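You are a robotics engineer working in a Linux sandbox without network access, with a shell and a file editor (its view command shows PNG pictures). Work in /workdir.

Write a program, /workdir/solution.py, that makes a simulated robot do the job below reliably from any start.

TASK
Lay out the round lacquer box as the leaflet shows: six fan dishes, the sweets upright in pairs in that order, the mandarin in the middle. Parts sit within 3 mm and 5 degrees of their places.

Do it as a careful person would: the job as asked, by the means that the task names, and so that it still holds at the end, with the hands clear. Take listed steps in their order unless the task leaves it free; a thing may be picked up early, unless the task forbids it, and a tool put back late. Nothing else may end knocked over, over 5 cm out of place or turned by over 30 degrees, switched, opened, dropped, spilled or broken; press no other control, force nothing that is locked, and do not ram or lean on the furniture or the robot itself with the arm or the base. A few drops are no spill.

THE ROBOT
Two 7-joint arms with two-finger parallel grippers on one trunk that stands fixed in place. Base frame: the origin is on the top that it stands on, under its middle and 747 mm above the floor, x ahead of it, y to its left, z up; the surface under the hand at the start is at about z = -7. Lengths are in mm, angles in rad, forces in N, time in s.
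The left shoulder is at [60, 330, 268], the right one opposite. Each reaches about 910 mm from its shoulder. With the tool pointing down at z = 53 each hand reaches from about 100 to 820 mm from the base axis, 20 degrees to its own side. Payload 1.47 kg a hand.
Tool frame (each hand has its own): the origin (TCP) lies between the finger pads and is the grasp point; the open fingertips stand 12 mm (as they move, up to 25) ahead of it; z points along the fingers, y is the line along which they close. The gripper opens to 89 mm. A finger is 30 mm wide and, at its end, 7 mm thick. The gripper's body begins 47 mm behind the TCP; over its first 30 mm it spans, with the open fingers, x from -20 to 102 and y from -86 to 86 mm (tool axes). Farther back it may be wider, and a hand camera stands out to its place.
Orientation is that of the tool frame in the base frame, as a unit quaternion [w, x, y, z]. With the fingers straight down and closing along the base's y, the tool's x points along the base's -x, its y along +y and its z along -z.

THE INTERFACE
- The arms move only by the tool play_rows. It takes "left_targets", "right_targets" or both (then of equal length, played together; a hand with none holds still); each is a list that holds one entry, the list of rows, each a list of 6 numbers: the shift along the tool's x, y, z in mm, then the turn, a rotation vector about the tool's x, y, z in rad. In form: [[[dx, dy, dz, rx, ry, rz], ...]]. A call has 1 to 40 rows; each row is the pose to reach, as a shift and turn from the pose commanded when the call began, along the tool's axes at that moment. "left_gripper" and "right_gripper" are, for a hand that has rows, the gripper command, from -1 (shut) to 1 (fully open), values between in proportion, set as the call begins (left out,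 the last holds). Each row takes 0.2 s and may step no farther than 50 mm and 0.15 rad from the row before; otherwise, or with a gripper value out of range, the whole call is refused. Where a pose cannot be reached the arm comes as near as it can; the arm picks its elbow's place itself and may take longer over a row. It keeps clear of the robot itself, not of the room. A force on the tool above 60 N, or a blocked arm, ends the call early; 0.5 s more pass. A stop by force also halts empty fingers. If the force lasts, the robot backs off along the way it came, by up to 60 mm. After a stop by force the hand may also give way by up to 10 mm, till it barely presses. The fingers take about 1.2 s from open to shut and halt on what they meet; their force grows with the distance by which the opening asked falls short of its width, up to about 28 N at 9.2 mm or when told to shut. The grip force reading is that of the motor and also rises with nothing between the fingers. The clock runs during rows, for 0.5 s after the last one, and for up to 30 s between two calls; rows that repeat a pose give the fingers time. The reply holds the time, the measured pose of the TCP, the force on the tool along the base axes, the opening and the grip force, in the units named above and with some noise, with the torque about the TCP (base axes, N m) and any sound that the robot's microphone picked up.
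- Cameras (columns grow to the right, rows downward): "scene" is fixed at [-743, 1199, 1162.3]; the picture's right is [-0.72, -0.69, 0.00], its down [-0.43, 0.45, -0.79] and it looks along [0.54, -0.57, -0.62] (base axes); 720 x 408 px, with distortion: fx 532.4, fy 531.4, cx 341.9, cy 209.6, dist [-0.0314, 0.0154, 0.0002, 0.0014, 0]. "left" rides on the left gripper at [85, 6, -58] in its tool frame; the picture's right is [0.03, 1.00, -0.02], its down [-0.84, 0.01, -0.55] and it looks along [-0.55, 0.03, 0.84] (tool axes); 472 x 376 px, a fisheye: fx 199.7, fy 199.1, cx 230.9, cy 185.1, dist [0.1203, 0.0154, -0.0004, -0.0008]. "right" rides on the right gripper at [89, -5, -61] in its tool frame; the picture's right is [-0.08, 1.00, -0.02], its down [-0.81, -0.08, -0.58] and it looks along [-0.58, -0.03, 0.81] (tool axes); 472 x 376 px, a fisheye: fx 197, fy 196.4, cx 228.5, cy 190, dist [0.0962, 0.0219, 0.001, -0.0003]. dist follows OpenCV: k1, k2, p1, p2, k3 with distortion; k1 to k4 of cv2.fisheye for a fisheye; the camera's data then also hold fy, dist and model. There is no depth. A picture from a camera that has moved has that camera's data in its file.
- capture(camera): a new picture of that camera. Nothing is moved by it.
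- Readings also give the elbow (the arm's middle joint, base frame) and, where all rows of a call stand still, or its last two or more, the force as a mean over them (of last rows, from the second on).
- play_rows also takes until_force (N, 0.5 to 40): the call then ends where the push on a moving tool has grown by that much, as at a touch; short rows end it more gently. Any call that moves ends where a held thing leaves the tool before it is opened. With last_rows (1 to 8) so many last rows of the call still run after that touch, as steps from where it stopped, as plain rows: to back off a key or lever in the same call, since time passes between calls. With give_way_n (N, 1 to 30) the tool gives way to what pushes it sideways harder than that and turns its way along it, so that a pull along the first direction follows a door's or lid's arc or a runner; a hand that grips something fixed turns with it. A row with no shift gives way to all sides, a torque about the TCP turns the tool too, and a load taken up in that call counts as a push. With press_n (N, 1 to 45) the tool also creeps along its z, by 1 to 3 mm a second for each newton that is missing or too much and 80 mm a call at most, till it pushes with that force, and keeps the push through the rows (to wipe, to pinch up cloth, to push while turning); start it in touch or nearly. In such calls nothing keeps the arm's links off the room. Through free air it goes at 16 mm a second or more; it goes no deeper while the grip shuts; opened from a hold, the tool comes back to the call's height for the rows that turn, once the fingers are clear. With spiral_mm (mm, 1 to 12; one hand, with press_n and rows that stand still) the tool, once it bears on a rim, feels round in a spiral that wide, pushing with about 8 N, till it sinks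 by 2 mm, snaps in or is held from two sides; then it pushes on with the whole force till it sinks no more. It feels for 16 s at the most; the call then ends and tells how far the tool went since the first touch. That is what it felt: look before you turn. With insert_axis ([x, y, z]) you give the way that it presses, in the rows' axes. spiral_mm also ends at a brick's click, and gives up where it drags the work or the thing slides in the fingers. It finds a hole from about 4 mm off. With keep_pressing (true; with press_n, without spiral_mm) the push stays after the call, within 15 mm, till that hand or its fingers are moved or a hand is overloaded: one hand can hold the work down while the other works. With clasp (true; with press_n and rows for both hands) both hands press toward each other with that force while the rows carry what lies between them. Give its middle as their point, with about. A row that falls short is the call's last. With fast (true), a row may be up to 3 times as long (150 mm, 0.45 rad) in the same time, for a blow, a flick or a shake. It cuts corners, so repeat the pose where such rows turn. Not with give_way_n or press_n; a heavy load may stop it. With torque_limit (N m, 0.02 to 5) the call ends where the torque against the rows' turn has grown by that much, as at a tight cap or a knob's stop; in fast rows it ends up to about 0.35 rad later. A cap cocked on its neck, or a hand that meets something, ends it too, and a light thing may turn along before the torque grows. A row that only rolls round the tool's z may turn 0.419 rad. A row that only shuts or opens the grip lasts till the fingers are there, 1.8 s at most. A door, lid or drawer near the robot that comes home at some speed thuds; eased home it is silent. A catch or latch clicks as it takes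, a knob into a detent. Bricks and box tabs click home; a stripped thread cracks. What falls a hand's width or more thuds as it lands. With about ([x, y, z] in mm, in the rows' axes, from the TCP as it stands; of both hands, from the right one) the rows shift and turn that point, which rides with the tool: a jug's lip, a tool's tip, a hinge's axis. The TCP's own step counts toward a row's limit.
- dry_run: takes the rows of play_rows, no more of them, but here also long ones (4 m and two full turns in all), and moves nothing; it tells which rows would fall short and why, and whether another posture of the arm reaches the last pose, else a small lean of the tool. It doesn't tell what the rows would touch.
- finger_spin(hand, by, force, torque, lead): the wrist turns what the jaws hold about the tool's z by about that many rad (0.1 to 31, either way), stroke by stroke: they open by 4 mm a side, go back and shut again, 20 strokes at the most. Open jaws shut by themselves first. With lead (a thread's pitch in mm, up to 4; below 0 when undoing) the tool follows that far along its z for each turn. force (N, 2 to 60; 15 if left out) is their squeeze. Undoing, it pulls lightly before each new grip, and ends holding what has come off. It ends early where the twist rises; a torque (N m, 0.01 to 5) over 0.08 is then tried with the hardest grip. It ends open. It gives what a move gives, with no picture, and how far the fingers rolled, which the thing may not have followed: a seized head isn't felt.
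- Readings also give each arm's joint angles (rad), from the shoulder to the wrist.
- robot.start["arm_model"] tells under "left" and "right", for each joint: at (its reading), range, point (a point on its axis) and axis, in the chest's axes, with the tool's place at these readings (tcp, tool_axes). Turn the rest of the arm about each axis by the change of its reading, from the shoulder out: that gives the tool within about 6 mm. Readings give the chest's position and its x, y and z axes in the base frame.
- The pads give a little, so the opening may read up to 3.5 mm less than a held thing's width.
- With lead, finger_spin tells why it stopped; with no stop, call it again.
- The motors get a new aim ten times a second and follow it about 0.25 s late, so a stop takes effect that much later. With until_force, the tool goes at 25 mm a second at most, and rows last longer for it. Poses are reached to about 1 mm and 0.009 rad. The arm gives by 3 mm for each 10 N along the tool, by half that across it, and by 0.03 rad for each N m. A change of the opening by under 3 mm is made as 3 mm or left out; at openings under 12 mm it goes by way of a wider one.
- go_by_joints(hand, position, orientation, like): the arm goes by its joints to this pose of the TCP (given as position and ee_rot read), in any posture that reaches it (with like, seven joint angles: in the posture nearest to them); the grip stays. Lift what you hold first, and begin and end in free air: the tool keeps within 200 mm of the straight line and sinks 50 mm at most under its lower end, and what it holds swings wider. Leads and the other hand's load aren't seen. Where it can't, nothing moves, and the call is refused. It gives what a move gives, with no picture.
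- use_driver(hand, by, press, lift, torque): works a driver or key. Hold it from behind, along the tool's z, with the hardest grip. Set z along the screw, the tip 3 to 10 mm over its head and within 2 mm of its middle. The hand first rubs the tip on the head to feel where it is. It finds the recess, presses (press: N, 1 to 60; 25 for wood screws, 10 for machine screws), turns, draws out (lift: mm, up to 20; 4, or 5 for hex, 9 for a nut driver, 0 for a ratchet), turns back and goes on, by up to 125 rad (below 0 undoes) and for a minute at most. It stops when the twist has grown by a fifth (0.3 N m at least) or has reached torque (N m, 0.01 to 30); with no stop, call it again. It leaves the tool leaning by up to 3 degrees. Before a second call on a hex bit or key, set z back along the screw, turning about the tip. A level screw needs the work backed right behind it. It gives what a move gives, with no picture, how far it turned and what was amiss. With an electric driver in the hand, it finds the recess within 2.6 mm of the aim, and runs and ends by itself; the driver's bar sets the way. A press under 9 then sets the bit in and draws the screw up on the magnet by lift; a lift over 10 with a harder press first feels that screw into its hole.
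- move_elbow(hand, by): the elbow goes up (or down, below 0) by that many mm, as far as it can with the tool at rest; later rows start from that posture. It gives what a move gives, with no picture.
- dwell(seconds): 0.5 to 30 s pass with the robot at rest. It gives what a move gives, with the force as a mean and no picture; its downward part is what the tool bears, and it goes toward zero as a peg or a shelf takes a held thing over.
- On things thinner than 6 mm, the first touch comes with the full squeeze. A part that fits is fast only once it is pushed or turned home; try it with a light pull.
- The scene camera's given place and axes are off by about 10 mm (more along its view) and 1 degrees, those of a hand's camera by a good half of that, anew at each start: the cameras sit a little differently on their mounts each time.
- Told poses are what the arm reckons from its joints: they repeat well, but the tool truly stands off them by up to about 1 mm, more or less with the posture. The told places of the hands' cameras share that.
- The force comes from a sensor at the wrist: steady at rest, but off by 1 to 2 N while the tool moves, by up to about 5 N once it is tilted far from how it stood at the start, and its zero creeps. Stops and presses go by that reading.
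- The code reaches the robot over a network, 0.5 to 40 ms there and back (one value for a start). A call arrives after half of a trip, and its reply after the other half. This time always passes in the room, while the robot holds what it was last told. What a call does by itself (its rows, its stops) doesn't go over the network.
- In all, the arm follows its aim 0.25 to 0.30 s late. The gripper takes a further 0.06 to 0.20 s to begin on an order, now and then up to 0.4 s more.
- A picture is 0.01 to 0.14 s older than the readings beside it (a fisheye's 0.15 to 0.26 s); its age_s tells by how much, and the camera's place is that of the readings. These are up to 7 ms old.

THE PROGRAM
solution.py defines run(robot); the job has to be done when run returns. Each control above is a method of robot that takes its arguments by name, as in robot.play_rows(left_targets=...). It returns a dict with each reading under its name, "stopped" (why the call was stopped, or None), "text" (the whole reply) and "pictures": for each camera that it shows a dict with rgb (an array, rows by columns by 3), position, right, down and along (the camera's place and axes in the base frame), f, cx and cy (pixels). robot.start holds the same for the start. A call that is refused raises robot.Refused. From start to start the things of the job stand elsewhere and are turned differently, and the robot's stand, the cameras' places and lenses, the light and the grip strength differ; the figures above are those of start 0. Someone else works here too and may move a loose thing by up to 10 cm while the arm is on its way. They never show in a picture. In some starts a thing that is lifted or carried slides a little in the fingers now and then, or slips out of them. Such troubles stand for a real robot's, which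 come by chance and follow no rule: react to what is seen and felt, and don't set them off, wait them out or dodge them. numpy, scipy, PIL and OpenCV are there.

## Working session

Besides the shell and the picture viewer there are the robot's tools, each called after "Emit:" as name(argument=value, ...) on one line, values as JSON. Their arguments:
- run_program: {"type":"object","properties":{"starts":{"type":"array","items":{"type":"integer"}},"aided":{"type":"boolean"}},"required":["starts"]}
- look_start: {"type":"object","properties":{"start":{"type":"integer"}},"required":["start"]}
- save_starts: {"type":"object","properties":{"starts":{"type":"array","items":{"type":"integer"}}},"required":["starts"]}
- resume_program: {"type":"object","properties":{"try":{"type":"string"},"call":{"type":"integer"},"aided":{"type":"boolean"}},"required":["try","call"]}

Start 0 reads:
clock: 0.0
left_position: [462.4, 443.1, 272.6]
left_ee_rot: [0.0, -0.001, 1.0, 0.0]
left_force: [0.0, 0.0, 0.0]
left_torque: [0.0, 0.0, 0.0]
left_width: 88.7
left_finger_force: 0.0
left_joint angles: [-1.094, -0.274, 0.738, 2.119, 0.195, 1.234, 2.704]
left_elbow: [71.9, 277.1, 560.8]
right_position: [462.2, 22.8, 280.9]
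right_ee_rot: [0.0, -0.001, 1.0, 0.0]
right_force: [0.0, 0.0, 0.0]
right_torque: [0.0, 0.0, 0.0]
right_width: 88.7
right_finger_force: 0.1
right_joint angles: [0.574, 0.197, 0.162, 1.649, -0.033, 1.297, -2.4]
right_elbow: [146.1, -263.9, 545.2]
chest position: [0.1, -0.2, 268.1]
chest axes: [[1.0, 0.0004, 0.0], [-0.0004, 1.0, 0.0], [0.0, 0.0, 1.0]]
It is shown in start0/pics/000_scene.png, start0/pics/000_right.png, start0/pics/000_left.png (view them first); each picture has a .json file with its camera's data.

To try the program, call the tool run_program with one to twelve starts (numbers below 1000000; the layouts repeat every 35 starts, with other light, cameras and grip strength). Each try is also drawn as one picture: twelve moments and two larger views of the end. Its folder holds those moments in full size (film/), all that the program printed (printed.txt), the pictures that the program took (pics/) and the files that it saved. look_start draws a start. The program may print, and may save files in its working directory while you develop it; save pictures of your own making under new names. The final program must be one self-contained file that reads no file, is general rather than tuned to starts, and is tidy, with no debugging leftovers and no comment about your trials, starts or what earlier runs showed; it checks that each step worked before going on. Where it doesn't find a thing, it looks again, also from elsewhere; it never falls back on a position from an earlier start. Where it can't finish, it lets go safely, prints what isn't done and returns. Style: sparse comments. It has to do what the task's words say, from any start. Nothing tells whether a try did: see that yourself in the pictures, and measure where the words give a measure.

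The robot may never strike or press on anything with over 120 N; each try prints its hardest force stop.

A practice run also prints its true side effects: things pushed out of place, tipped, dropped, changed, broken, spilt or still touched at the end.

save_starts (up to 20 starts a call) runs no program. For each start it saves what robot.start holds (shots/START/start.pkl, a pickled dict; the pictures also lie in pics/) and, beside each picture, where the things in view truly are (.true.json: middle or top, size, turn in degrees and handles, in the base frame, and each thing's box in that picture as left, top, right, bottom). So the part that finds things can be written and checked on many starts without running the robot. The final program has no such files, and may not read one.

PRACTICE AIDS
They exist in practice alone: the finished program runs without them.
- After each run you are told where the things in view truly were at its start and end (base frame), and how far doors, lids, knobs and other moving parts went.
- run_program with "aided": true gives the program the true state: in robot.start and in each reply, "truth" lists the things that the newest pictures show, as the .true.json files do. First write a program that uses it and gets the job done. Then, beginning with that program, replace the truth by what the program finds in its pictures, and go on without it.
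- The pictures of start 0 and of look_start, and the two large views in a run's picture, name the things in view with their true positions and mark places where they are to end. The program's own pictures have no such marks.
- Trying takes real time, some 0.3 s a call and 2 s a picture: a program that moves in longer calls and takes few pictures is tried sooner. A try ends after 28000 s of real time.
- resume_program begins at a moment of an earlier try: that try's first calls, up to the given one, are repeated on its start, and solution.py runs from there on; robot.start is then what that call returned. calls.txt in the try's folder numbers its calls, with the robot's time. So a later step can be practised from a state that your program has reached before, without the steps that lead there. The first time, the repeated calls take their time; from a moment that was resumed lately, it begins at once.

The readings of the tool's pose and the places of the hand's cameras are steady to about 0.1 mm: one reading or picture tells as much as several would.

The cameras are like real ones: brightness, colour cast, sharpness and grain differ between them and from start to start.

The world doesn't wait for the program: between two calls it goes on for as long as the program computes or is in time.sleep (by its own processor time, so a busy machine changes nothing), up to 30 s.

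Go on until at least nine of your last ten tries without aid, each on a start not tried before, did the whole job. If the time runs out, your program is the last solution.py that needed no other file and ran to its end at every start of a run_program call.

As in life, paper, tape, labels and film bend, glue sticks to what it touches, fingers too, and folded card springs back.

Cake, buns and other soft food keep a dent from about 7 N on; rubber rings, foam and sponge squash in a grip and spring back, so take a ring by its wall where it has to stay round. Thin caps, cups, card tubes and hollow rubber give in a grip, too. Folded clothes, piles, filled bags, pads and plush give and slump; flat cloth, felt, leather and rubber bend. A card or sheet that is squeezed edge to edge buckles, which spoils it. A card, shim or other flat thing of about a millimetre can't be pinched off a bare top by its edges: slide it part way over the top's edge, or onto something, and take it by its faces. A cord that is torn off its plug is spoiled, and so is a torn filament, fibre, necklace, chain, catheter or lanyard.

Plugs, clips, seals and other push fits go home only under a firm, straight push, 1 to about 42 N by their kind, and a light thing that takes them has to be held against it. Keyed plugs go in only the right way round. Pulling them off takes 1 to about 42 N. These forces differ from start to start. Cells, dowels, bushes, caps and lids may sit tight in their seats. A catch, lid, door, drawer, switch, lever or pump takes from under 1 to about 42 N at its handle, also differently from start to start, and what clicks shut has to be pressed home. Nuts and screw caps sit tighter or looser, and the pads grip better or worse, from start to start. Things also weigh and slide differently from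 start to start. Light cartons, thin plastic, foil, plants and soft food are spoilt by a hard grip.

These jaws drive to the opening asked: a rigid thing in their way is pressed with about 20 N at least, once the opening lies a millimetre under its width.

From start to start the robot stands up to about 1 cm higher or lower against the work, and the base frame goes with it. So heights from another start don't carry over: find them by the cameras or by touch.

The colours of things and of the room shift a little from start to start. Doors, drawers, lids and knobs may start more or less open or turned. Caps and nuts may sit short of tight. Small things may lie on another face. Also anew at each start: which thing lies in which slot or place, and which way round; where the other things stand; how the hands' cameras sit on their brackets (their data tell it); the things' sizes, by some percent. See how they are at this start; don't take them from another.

```bash
cd /workdir; ls -laR . | head -50; cat start0/pics/*.json; nproc; free -g; python3 -c "import numpy, scipy, cv2, PIL; print(numpy.__version__, scipy.__version__, cv2.__version__, PIL.__version__)"; python3 --version
```

```text
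.:
total 16
drwxr-xr-x  4 agent agent 4096 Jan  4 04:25 .
drwxr-xr-x 22 root  root  4096 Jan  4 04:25 ..
drwxr-xr-x  2 agent agent 4096 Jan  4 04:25 pics
drwxr-xr-x  3 agent agent 4096 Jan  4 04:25 start0

./pics:
total 8
drwxr-xr-x 2 agent agent 4096 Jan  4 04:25 .
drwxr-xr-x 4 agent agent 4096 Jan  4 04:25 ..

./start0:
total 12
drwxr-xr-x 3 agent agent 4096 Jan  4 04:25 .
drwxr-xr-x 4 agent agent 4096 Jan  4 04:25 ..
drwxr-xr-x 2 agent agent 4096 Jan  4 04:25 pics

./start0/pics:
total 1048
drwxr-xr-x 2 agent agent   4096 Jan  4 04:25 .
drwxr-xr-x 3 agent agent   4096 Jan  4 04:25 ..
-rw-r--r-- 1 agent agent    271 Jan  1  1970 000_left.json
-rw-r--r-- 1 agent agent 268022 Jan  1  1970 000_left.png
-rw-r--r-- 1 agent agent    270 Jan  1  1970 000_right.json
-rw-r--r-- 1 agent agent 305139 Jan  1  1970 000_right.png
-rw-r--r-- 1 agent agent    276 Jan  1  1970 000_scene.json
-rw-r--r-- 1 agent agent 471102 Jan  1  1970 000_scene.png
{"position": [377.4, 450.6, 331.7], "right": [-0.0287, 0.9994, 0.018], "down": [0.8369, 0.0142, 0.5472], "along": [0.5466, 0.0309, -0.8368], "f": 199.7, "cx": 230.9, "cy": 185.1, "fy": 199.1, "dist": [0.1203, 0.0154, -0.0004, -0.0008], "model": "fisheye", "age_s": 0.215}{"position": [372.8, 17.0, 342.2], "right": [0.0788, 0.9966, 0.0214], "down": [0.8111, -0.0766, 0.5799], "along": [0.5796, -0.0283, -0.8144], "f": 197.0, "cx": 228.5, "cy": 190.0, "fy": 196.4, "dist": [0.0962, 0.0219, 0.001, -0.0003], "model": "fisheye", "age_s": 0.221}{"position": [-743.0, 1199.0, 1162.3], "right": [-0.7233, -0.6905, 0.0], "down": [-0.4253, 0.4455, -0.7878], "along": [0.544, -0.5698, -0.6159], "f": 532.4, "cx": 341.9, "cy": 209.6, "fy": 531.4, "dist": [-0.0314, 0.0154, 0.0002, 0.0014, 0], "model": "radial", "age_s": 0.047}2
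               total        used        free      shared  buff/cache   available
Mem:               3           0           3           0           0           3
Swap:              0           0           0
2.3.5 1.16.1 4.12.0 12.3.0
Python 3.13.15
```

View /workdir/start0/pics/000_scene.png

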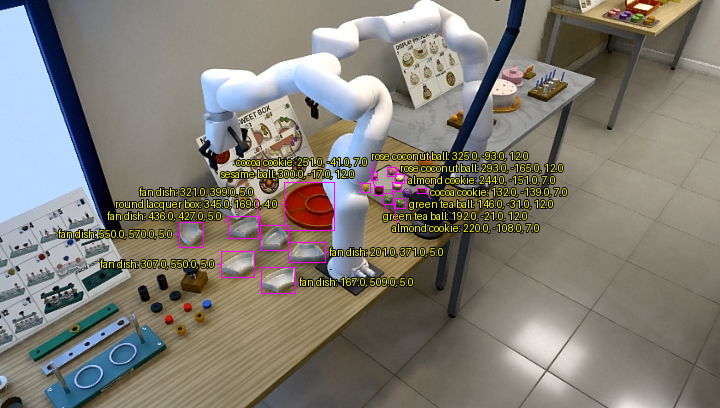

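View /workdir/start0/pics/000_right.png

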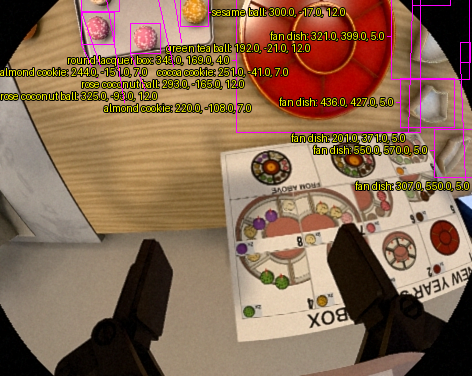

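View /workdir/start0/pics/000_left.png

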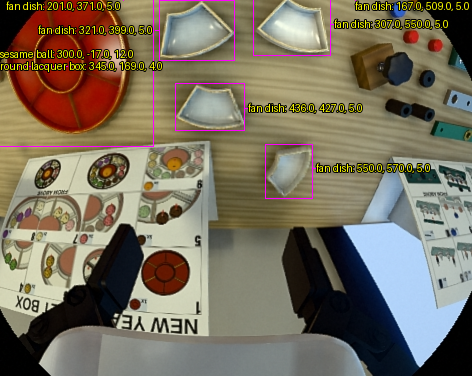

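Emit:
save_starts(starts=[0,1,2,3,4,5,6,7,8,9,10,11,12,13,14,15,16,17,18,19])

```text
shots/0: start.pkl, pics/000_scene.true.json, pics/000_right.true.json, pics/000_left.true.json
shots/1: start.pkl, pics/000_scene.true.json, pics/000_right.true.json, pics/000_left.true.json
shots/2: start.pkl, pics/000_scene.true.json, pics/000_right.true.json, pics/000_left.true.json
shots/3: start.pkl, pics/000_scene.true.json, pics/000_right.true.json, pics/000_left.true.json
shots/4: start.pkl, pics/000_scene.true.json, pics/000_right.true.json, pics/000_left.true.json
shots/5: start.pkl, pics/000_scene.true.json, pics/000_right.true.json, pics/000_left.true.json
shots/6: start.pkl, pics/000_scene.true.json, pics/000_right.true.json, pics/000_left.true.json
shots/7: start.pkl, pics/000_scene.true.json, pics/000_right.true.json, pics/000_left.true.json
shots/8: start.pkl, pics/000_scene.true.json, pics/000_right.true.json, pics/000_left.true.json
shots/9: start.pkl, pics/000_scene.true.json, pics/000_right.true.json, pics/000_left.true.json
shots/10: start.pkl, pics/000_scene.true.json, pics/000_right.true.json, pics/000_left.true.json
shots/11: start.pkl, pics/000_scene.true.json, pics/000_right.true.json, pics/000_left.true.json
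shots/12: start.pkl, pics/000_scene.true.json, pics/000_right.true.json, pics/000_left.true.json
shots/13: start.pkl, pics/000_scene.true.json, pics/000_right.true.json, pics/000_left.true.json
shots/14: start.pkl, pics/000_scene.true.json, pics/000_right.true.json, pics/000_left.true.json
shots/15: start.pkl, pics/000_scene.true.json, pics/000_right.true.json, pics/000_left.true.json
shots/16: start.pkl, pics/000_scene.true.json, pics/000_right.true.json, pics/000_left.true.json
shots/17: start.pkl, pics/000_scene.true.json, pics/000_right.true.json, pics/000_left.true.json
shots/18: start.pkl, pics/000_scene.true.json, pics/000_right.true.json, pics/000_left.true.json
shots/19: start.pkl, pics/000_scene.true.json, pics/000_right.true.json, pics/000_left.true.json
```

Emit:
look_start(start=1)

```text
clock: 0.0
left_position: [463.0, -8.3, 253.7]
left_ee_rot: [0.0, 0.0, 1.0, 0.0]
left_force: [0.0, 0.0, 0.0]
left_torque: [0.0, 0.0, 0.0]
left_width: 88.7
left_finger_force: 0.0
left_joint angles: [0.482, 0.176, 0.236, 1.756, -0.044, 1.213, -2.412]
left_elbow: [144.9, 271.9, 546.9]
right_position: [68.3, -730.4, 333.1]
right_ee_rot: [0.0, 0.0, 1.0, 0.0]
right_force: [0.0, 0.0, 0.0]
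right_torque: [0.0, 0.0, 0.0]
right_width: 88.7
right_finger_force: 0.0
right_joint angles: [-1.511, -0.265, -0.033, 2.016, -0.009, 1.391, 1.6]
right_elbow: [57.0, -303.8, 565.1]
chest position: [0.2, -0.1, 268.0]
chest axes: [[1.0, -0.0005, 0.0], [0.0005, 1.0, 0.0], [0.0, 0.0, 1.0]]
pictures: runs/002_start1/pics/000_scene.png, runs/002_start1/pics/000_right.png, runs/002_start1/pics/000_left.png
```

```bash
cd /workdir; ls -R shots/0 runs; for c in scene left right; do cat shots/0/pics/000_$c.true.json; echo; done; python3 -c "
import pickle
d=pickle.load(open('shots/0/start.pkl','rb'))
for k,v in d.items():
    if k!='pictures': print(k, v)
for k,v in d['pictures'].items(): print(k,{a:(b if a!='rgb' else b.shape) for a,b in v.items()})
"
```

```text
runs:
002_start1

runs/002_start1:
pics

runs/002_start1/pics:
000_left.json
000_left.png
000_right.json
000_right.png
000_scene.json
000_scene.png

shots/0:
pics
start.pkl

shots/0/pics:
000_left.json
000_left.png
000_left.true.json
000_right.json
000_right.png
000_right.true.json
000_scene.json
000_scene.png
000_scene.true.json
{"time_s": 0.0, "things": [{"name": "round lacquer box", "centre": [345.0, 169.0, 4.0], "size": [255.0, 255.0, 20.0], "yaw": -86.0, "tilt": 0, "foot_top_z": [-7.0, 14.0], "box": [284, 182, 334, 230]}, {"name": "fan dish", "centre": [201.0, 371.0, 5.0], "size": [113.0, 68.0, 24.0], "yaw": 47.0, "tilt": 0, "foot_top_z": [-7.0, 17.0], "box": [288, 242, 325, 262]}, {"name": "fan dish", "centre": [167.0, 509.0, 5.0], "size": [113.0, 68.0, 24.0], "yaw": -104.0, "tilt": 0, "foot_top_z": [-7.0, 17.0], "box": [261, 267, 295, 293]}, {"name": "fan dish", "centre": [321.0, 399.0, 5.0], "size": [113.0, 68.0, 24.0], "yaw": -73.0, "tilt": 0, "foot_top_z": [-7.0, 17.0], "box": [260, 225, 288, 250]}, {"name": "fan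 dish", "centre": [307.0, 550.0, 5.0], "size": [113.0, 68.0, 24.0], "yaw": -100.0, "tilt": 0, "foot_top_z": [-7.0, 17.0], "box": [221, 251, 254, 277]}, {"name": "fan dish", "centre": [436.0, 427.0, 5.0], "size": [113.0, 68.0, 24.0], "yaw": -96.0, "tilt": 0, "foot_top_z": [-7.0, 17.0], "box": [228, 216, 258, 238]}, {"name": "fan dish", "centre": [550.0, 570.0, 5.0], "size": [113.0, 68.0, 24.0], "yaw": -18.0, "tilt": 0, "foot_top_z": [-7.0, 17.0], "box": [179, 222, 203, 247]}, {"name": "sesame ball", "centre": [300.0, -17.0, 12.0], "size": [32.0, 32.0, 29.0], "yaw": -140.0, "tilt": 0, "foot_top_z": [-2.0, 26.0], "box": [361, 183, 370, 192]}, {"name": "green tea ball", "centre": [146.0, -31.0, 12.0], "size": [32.0, 32.0, 29.0], "yaw": 80.0, "tilt": 0, "foot_top_z": [-2.0, 26.0], "box": [395, 198, 405, 208]}, {"name": "green tea ball", "centre": [192.0, -21.0, 12.0], "size": [32.0, 32.0, 29.0], "yaw": -65.0, "tilt": 0, "foot_top_z": [-2.0, 26.0], "box": [383, 193, 393, 204]}, {"name": "cocoa cookie", "centre": [132.0, -139.0, 7.0], "size": [34.0, 34.0, 18.0], "yaw": -103.0, "tilt": 0, "foot_top_z": [-2.0, 16.0], "box": [417, 188, 426, 193]}, {"name": "cocoa cookie", "centre": [251.0, -41.0, 7.0], "size": [34.0, 34.0, 18.0], "yaw": 94.0, "tilt": 0, "foot_top_z": [-2.0, 16.0], "box": [374, 186, 383, 195]}, {"name": "rose coconut ball", "centre": [293.0, -165.0, 12.0], "size": [32.0, 32.0, 29.0], "yaw": 4.0, "tilt": 0, "foot_top_z": [-2.0, 26.0], "box": [387, 167, 396, 176]}, {"name": "rose coconut ball", "centre": [325.0, -93.0, 12.0], "size": [32.0, 32.0, 29.0], "yaw": -21.0, "tilt": 0, "foot_top_z": [-2.0, 26.0], "box": [371, 172, 377, 180]}, {"name": "almond cookie", "centre": [244.0, -151.0, 7.0], "size": [34.0, 34.0, 18.0], "yaw": -132.0, "tilt": 0, "foot_top_z": [-2.0, 16.0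], "box": [395, 174, 404, 183]}, {"name": "almond cookie", "centre": [220.0, -108.0, 7.0], "size": [34.0, 34.0, 18.0], "yaw": -129.0, "tilt": 0, "foot_top_z": [-2.0, 16.0], "box": [392, 182, 401, 191]}]}
{"time_s": 0.0, "things": [{"name": "round lacquer box", "centre": [345.0, 169.0, 4.0], "size": [255.0, 255.0, 20.0], "yaw": -86.0, "tilt": 0, "foot_top_z": [-7.0, 14.0], "box": [-18, -47, 153, 146]}, {"name": "fan dish", "centre": [201.0, 371.0, 5.0], "size": [113.0, 68.0, 24.0], "yaw": 47.0, "tilt": 0, "foot_top_z": [-7.0, 17.0], "box": [127, -81, 215, -15]}, {"name": "fan dish", "centre": [167.0, 509.0, 5.0], "size": [113.0, 68.0, 24.0], "yaw": -104.0, "tilt": 0, "foot_top_z": [-7.0, 17.0], "box": [230, -81, 315, -41]}, {"name": "fan dish", "centre": [321.0, 399.0, 5.0], "size": [113.0, 68.0, 24.0], "yaw": -73.0, "tilt": 0, "foot_top_z": [-7.0, 17.0], "box": [159, 0, 234, 60]}, {"name": "fan dish", "centre": [307.0, 550.0, 5.0], "size": [113.0, 68.0, 24.0], "yaw": -100.0, "tilt": 0, "foot_top_z": [-7.0, 17.0], "box": [253, -6, 330, 55]}, {"name": "fan dish", "centre": [436.0, 427.0, 5.0], "size": [113.0, 68.0, 24.0], "yaw": -96.0, "tilt": 0, "foot_top_z": [-7.0, 17.0], "box": [175, 83, 244, 130]}, {"name": "fan dish", "centre": [550.0, 570.0, 5.0], "size": [113.0, 68.0, 24.0], "yaw": -18.0, "tilt": 0, "foot_top_z": [-7.0, 17.0], "box": [265, 144, 312, 198]}, {"name": "sesame ball", "centre": [300.0, -17.0, 12.0], "size": [32.0, 32.0, 29.0], "yaw": -140.0, "tilt": 0, "foot_top_z": [-2.0, 26.0], "box": [-22, 41, -2, 70]}, {"name": "green tea ball", "centre": [146.0, -31.0, 12.0], "size": [32.0, 32.0, 29.0], "yaw": 80.0, "tilt": 0, "foot_top_z": [-2.0, 26.0]}, {"name": "green tea ball", "centre": [192.0, -21.0, 12.0], "size": [32.0, 32.0, 29.0], "yaw": -65.0, "tilt": 0,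 "foot_top_z": [-2.0, 26.0]}, {"name": "cocoa cookie", "centre": [132.0, -139.0, 7.0], "size": [34.0, 34.0, 18.0], "yaw": -103.0, "tilt": 0, "foot_top_z": [-2.0, 16.0]}, {"name": "cocoa cookie", "centre": [251.0, -41.0, 7.0], "size": [34.0, 34.0, 18.0], "yaw": 94.0, "tilt": 0, "foot_top_z": [-2.0, 16.0]}, {"name": "rose coconut ball", "centre": [293.0, -165.0, 12.0], "size": [32.0, 32.0, 29.0], "yaw": 4.0, "tilt": 0, "foot_top_z": [-2.0, 26.0]}, {"name": "rose coconut ball", "centre": [325.0, -93.0, 12.0], "size": [32.0, 32.0, 29.0], "yaw": -21.0, "tilt": 0, "foot_top_z": [-2.0, 26.0]}, {"name": "almond cookie", "centre": [244.0, -151.0, 7.0], "size": [34.0, 34.0, 18.0], "yaw": -132.0, "tilt": 0, "foot_top_z": [-2.0, 16.0]}, {"name": "almond cookie", "centre": [220.0, -108.0, 7.0], "size": [34.0, 34.0, 18.0], "yaw": -129.0, "tilt": 0, "foot_top_z": [-2.0, 16.0]}]}
{"time_s": 0.0, "things": [{"name": "round lacquer box", "centre": [345.0, 169.0, 4.0], "size": [255.0, 255.0, 20.0], "yaw": -86.0, "tilt": 0, "foot_top_z": [-7.0, 14.0], "box": [236, -62, 420, 132]}, {"name": "fan dish", "centre": [201.0, 371.0, 5.0], "size": [113.0, 68.0, 24.0], "yaw": 47.0, "tilt": 0, "foot_top_z": [-7.0, 17.0], "box": [412, -32, 450, 5]}, {"name": "fan dish", "centre": [167.0, 509.0, 5.0], "size": [113.0, 68.0, 24.0], "yaw": -104.0, "tilt": 0, "foot_top_z": [-7.0, 17.0]}, {"name": "fan dish", "centre": [321.0, 399.0, 5.0], "size": [113.0, 68.0, 24.0], "yaw": -73.0, "tilt": 0, "foot_top_z": [-7.0, 17.0], "box": [391, -3, 469, 79]}, {"name": "fan dish", "centre": [307.0, 550.0, 5.0], "size": [113.0, 68.0, 24.0], "yaw": -100.0, "tilt": 0, "foot_top_z": [-7.0, 17.0], "box": [460, 42, 470, 62]}, {"name": "fan dish", "centre": [436.0, 427.0, 5.0], "size": [113.0, 68.0, 24.0], "yaw": -96.0, "tilt":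 0, "foot_top_z": [-7.0, 17.0], "box": [400, 78, 454, 127]}, {"name": "fan dish", "centre": [550.0, 570.0, 5.0], "size": [113.0, 68.0, 24.0], "yaw": -18.0, "tilt": 0, "foot_top_z": [-7.0, 17.0], "box": [434, 129, 474, 177]}, {"name": "sesame ball", "centre": [300.0, -17.0, 12.0], "size": [32.0, 32.0, 29.0], "yaw": -140.0, "tilt": 0, "foot_top_z": [-2.0, 26.0], "box": [180, -3, 208, 26]}, {"name": "green tea ball", "centre": [146.0, -31.0, 12.0], "size": [32.0, 32.0, 29.0], "yaw": 80.0, "tilt": 0, "foot_top_z": [-2.0, 26.0]}, {"name": "green tea ball", "centre": [192.0, -21.0, 12.0], "size": [32.0, 32.0, 29.0], "yaw": -65.0, "tilt": 0, "foot_top_z": [-2.0, 26.0], "box": [166, -68, 197, -50]}, {"name": "cocoa cookie", "centre": [132.0, -139.0, 7.0], "size": [34.0, 34.0, 18.0], "yaw": -103.0, "tilt": 0, "foot_top_z": [-2.0, 16.0]}, {"name": "cocoa cookie", "centre": [251.0, -41.0, 7.0], "size": [34.0, 34.0, 18.0], "yaw": 94.0, "tilt": 0, "foot_top_z": [-2.0, 16.0], "box": [157, -36, 189, -5]}, {"name": "rose coconut ball", "centre": [293.0, -165.0, 12.0], "size": [32.0, 32.0, 29.0], "yaw": 4.0, "tilt": 0, "foot_top_z": [-2.0, 26.0], "box": [81, 12, 114, 44]}, {"name": "rose coconut ball", "centre": [325.0, -93.0, 12.0], "size": [32.0, 32.0, 29.0], "yaw": -21.0, "tilt": 0, "foot_top_z": [-2.0, 26.0], "box": [130, 23, 160, 53]}, {"name": "almond cookie", "centre": [244.0, -151.0, 7.0], "size": [34.0, 34.0, 18.0], "yaw": -132.0, "tilt": 0, "foot_top_z": [-2.0, 16.0], "box": [81, -25, 119, 11]}, {"name": "almond cookie", "centre": [220.0, -108.0, 7.0], "size": [34.0, 34.0, 18.0], "yaw": -129.0, "tilt": 0, "foot_top_z": [-2.0, 16.0], "box": [104, -50, 144, -13]}]}
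stopped None
text clock: 0.0
left_position: [462.4, 443.1, 272.6]
left_ee_rot: [0.0, -0.001, 1.0, 0.0]
left_force: [0.0, 0.0, 0.0]
left_torque: [0.0, 0.0, 0.0]
left_width: 88.7
left_finger_force: 0.0
left_joint angles: [-1.094, -0.274, 0.738, 2.119, 0.195, 1.234, 2.704]
left_elbow: [71.9, 277.1, 560.8]
right_position: [462.2, 22.8, 280.9]
right_ee_rot: [0.0, -0.001, 1.0, 0.0]
right_force: [0.0, 0.0, 0.0]
right_torque: [0.0, 0.0, 0.0]
right_width: 88.7
right_finger_force: 0.1
right_joint angles: [0.574, 0.197, 0.162, 1.649, -0.033, 1.297, -2.4]
right_elbow: [146.1, -263.9, 545.2]
chest position: [0.1, -0.2, 268.1]
chest axes: [[1.0, 0.0004, 0.0], [-0.0004, 1.0, 0.0], [0.0, 0.0, 1.0]]
clock 0.0
left_position [462.4, 443.1, 272.6]
left_ee_rot [0.0, -0.001, 1.0, 0.0]
left_force [0.0, 0.0, 0.0]
left_torque [0.0, 0.0, 0.0]
left_width 88.7
left_finger_force 0.0
left_joint angles [-1.094, -0.274, 0.738, 2.119, 0.195, 1.234, 2.704]
left_elbow [71.9, 277.1, 560.8]
right_position [462.2, 22.8, 280.9]
right_ee_rot [0.0, -0.001, 1.0, 0.0]
right_force [0.0, 0.0, 0.0]
right_torque [0.0, 0.0, 0.0]
right_width 88.7
right_finger_force 0.1
right_joint angles [0.574, 0.197, 0.162, 1.649, -0.033, 1.297, -2.4]
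right_elbow [146.1, -263.9, 545.2]
chest position [0.1, -0.2, 268.1]
chest axes [[1.0, 0.0004, 0.0], [-0.0004, 1.0, 0.0], [0.0, 0.0, 1.0]]
arm_model {'left': {'at': [-1.09362, -0.27419, 0.73862, 2.11813, 0.19478, 1.23482, 2.70369], 'range': [[-3.05433, 3.05433], [-2.02458, 2.05949], [-3.05433, 3.05433], [-0.05236, 3.15905], [-3.05433, 3.05433], [-1.65806, 3.10669], [-3.05433, 3.05433]], 'point': [[60.0, 330.0, 0.0], [60.0, 330.0, 0.0], [23.6, 259.5, 282.1], [72.1, 276.5, 292.6], [393.9, 410.9, 251.3], [393.9, 410.9, 251.3], [462.7, 443.1, 154.3]], 'axis': [[0.0, 0.0, -1.0], [-0.8883, 0.4593, 0.0], [0.1244, 0.2405, -0.9626], [-0.359, 0.9153, 0.1823], [-0.8546, -0.4009, 0.3301], [-0.4249, 0.9053, -0.0004], [0.0001, 0.0006, 1.0]], 'slides': [False, False, False, False, False, False, False], 'tcp': [462.7, 443.1, 4.5], 'tool_axes': [[-1.0, -0.001, 0.0001], [-0.001, 1.0, -0.0006], [-0.0001, -0.0006, -1.0]]}, 'right': {'at': [0.57509, 0.19635, 0.16179, 1.64986, -0.03264, 1.29765, -2.39965], 'range': [[-3.05433, 3.05433], [-2.02458, 2.05949], [-3.05433, 3.05433], [-0.05236, 3.15905], [-3.05433, 3.05433], [-1.65806, 3.10669], [-3.05433, 3.05433]], 'point': [[60.0, -330.0, 0.0], [60.0, -330.0, 0.0], [108.0, -298.9, 287.4], [146.0, -264.2, 277.3], [406.1, -28.9, 259.6], [406.1, -28.9, 259.6], [462.1, 22.5, 162.6]], 'axis': [[0.0, 0.0, 1.0], [-0.5439, 0.8392, 0.0], [0.1638, 0.1061, 0.9808], [-0.6694, 0.7423, 0.0314], [0.7095, 0.6512, -0.2694], [-0.6762, 0.7367, 0.0], [0.0003, 0.0003, -1.0]], 'slides': [False, False, False, False, False, False, False], 'tcp': [462.2, 22.6, 12.8], 'tool_axes': [[-1.0, -0.0006, -0.0003], [-0.0006, 1.0, 0.0003], [0.0003, 0.0003, -1.0]]}}
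scene {'position': array([-743. , 1199. , 1162.3]), 'right': array([-0.7233, -0.6905,  0.    ]), 'down': array([-0.4253,  0.4455, -0.7878]), 'along': array([ 0.544 , -0.5698, -0.6159]), 'f': 532.4, 'cx': 341.9, 'cy': 209.6, 'fy': 531.4, 'dist': array([-0.0314,  0.0154,  0.0002,  0.0014,  0.    ]), 'model': 'radial', 'age_s': 0.047, 'rgb': (408, 720, 3)}
right {'position': array([372.8,  17. , 342.2]), 'right': array([0.0788, 0.9966, 0.0214]), 'down': array([ 0.8111, -0.0766,  0.5799]), 'along': array([ 0.5796, -0.0283, -0.8144]), 'f': 197.0, 'cx': 228.5, 'cy': 190.0, 'fy': 196.4, 'dist': array([ 0.0962,  0.0219,  0.001 , -0.0003]), 'model': 'fisheye', 'age_s': 0.221, 'rgb': (376, 472, 3)}
left {'position': array([377.4, 450.6, 331.7]), 'right': array([-0.0287,  0.9994,  0.018 ]), 'down': array([0.8369, 0.0142, 0.5472]), 'along': array([ 0.5466,  0.0309, -0.8368]), 'f': 199.7, 'cx': 230.9, 'cy': 185.1, 'fy': 199.1, 'dist': array([ 0.1203,  0.0154, -0.0004, -0.0008]), 'model': 'fisheye', 'age_s': 0.215, 'rgb': (376, 472, 3)}
```

View /workdir/runs/002_start1/pics/000_scene.png

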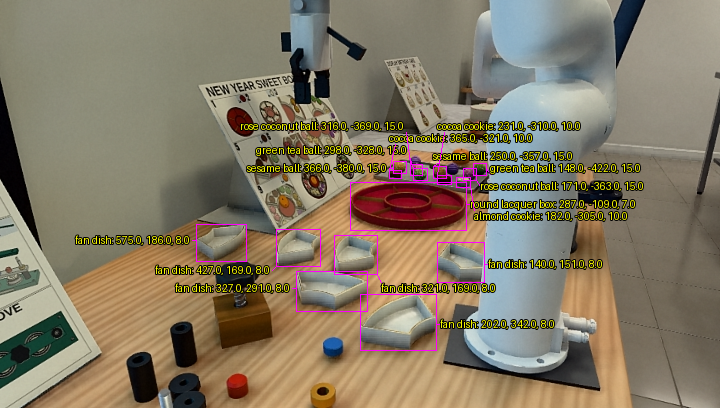

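Emit:
save_starts(starts=[20,21,22,23,24,25,26,27,28,29,30,31,32,33,34])

```text
shots/20: start.pkl, pics/000_scene.true.json, pics/000_right.true.json, pics/000_left.true.json
shots/21: start.pkl, pics/000_scene.true.json, pics/000_right.true.json, pics/000_left.true.json
shots/22: start.pkl, pics/000_scene.true.json, pics/000_right.true.json, pics/000_left.true.json
shots/23: start.pkl, pics/000_scene.true.json, pics/000_right.true.json, pics/000_left.true.json
shots/24: start.pkl, pics/000_scene.true.json, pics/000_right.true.json, pics/000_left.true.json
shots/25: start.pkl, pics/000_scene.true.json, pics/000_right.true.json, pics/000_left.true.json
shots/26: start.pkl, pics/000_scene.true.json, pics/000_right.true.json, pics/000_left.true.json
shots/27: start.pkl, pics/000_scene.true.json, pics/000_right.true.json, pics/000_left.true.json
shots/28: start.pkl, pics/000_scene.true.json, pics/000_right.true.json, pics/000_left.true.json
shots/29: start.pkl, pics/000_scene.true.json, pics/000_right.true.json, pics/000_left.true.json
shots/30: start.pkl, pics/000_scene.true.json, pics/000_right.true.json, pics/000_left.true.json
shots/31: start.pkl, pics/000_scene.true.json, pics/000_right.true.json, pics/000_left.true.json
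shots/32: start.pkl, pics/000_scene.true.json, pics/000_right.true.json, pics/000_left.true.json
shots/33: start.pkl, pics/000_scene.true.json, pics/000_right.true.json, pics/000_left.true.json
shots/34: start.pkl, pics/000_scene.true.json, pics/000_right.true.json, pics/000_left.true.json
```

```bash
cd /workdir; mkdir -p dev tmp; cat > dev/mont.py <<'E'
import pickle, numpy as np, cv2, sys
from PIL import Image
def load(s): return pickle.load(open(f'/workdir/shots/{s}/start.pkl','rb'))
if __name__=='__main__':
  for g in range(3):
    ims=[]
    for s in range(g*12,g*12+12):
        try: im=load(s)['pictures']['scene']['rgb'].copy()
        except Exception: im=np.zeros((408,720,3),np.uint8)
        im=cv2.resize(im,(660,374),interpolation=cv2.INTER_AREA)
        cv2.putText(im,str(s),(5,25),0,0.9,(255,255,0),2)
        ims.append(im)
    Image.fromarray(np.vstack([np.hstack(ims[i*3:i*3+3]) for i in range(4)])).save(f'/workdir/tmp/m{g}.png')
E
python3 dev/mont.py
```

```text
(no output)
```

```bash
cd /workdir; python3 dev/mont.py
```

```text
(no output)
```

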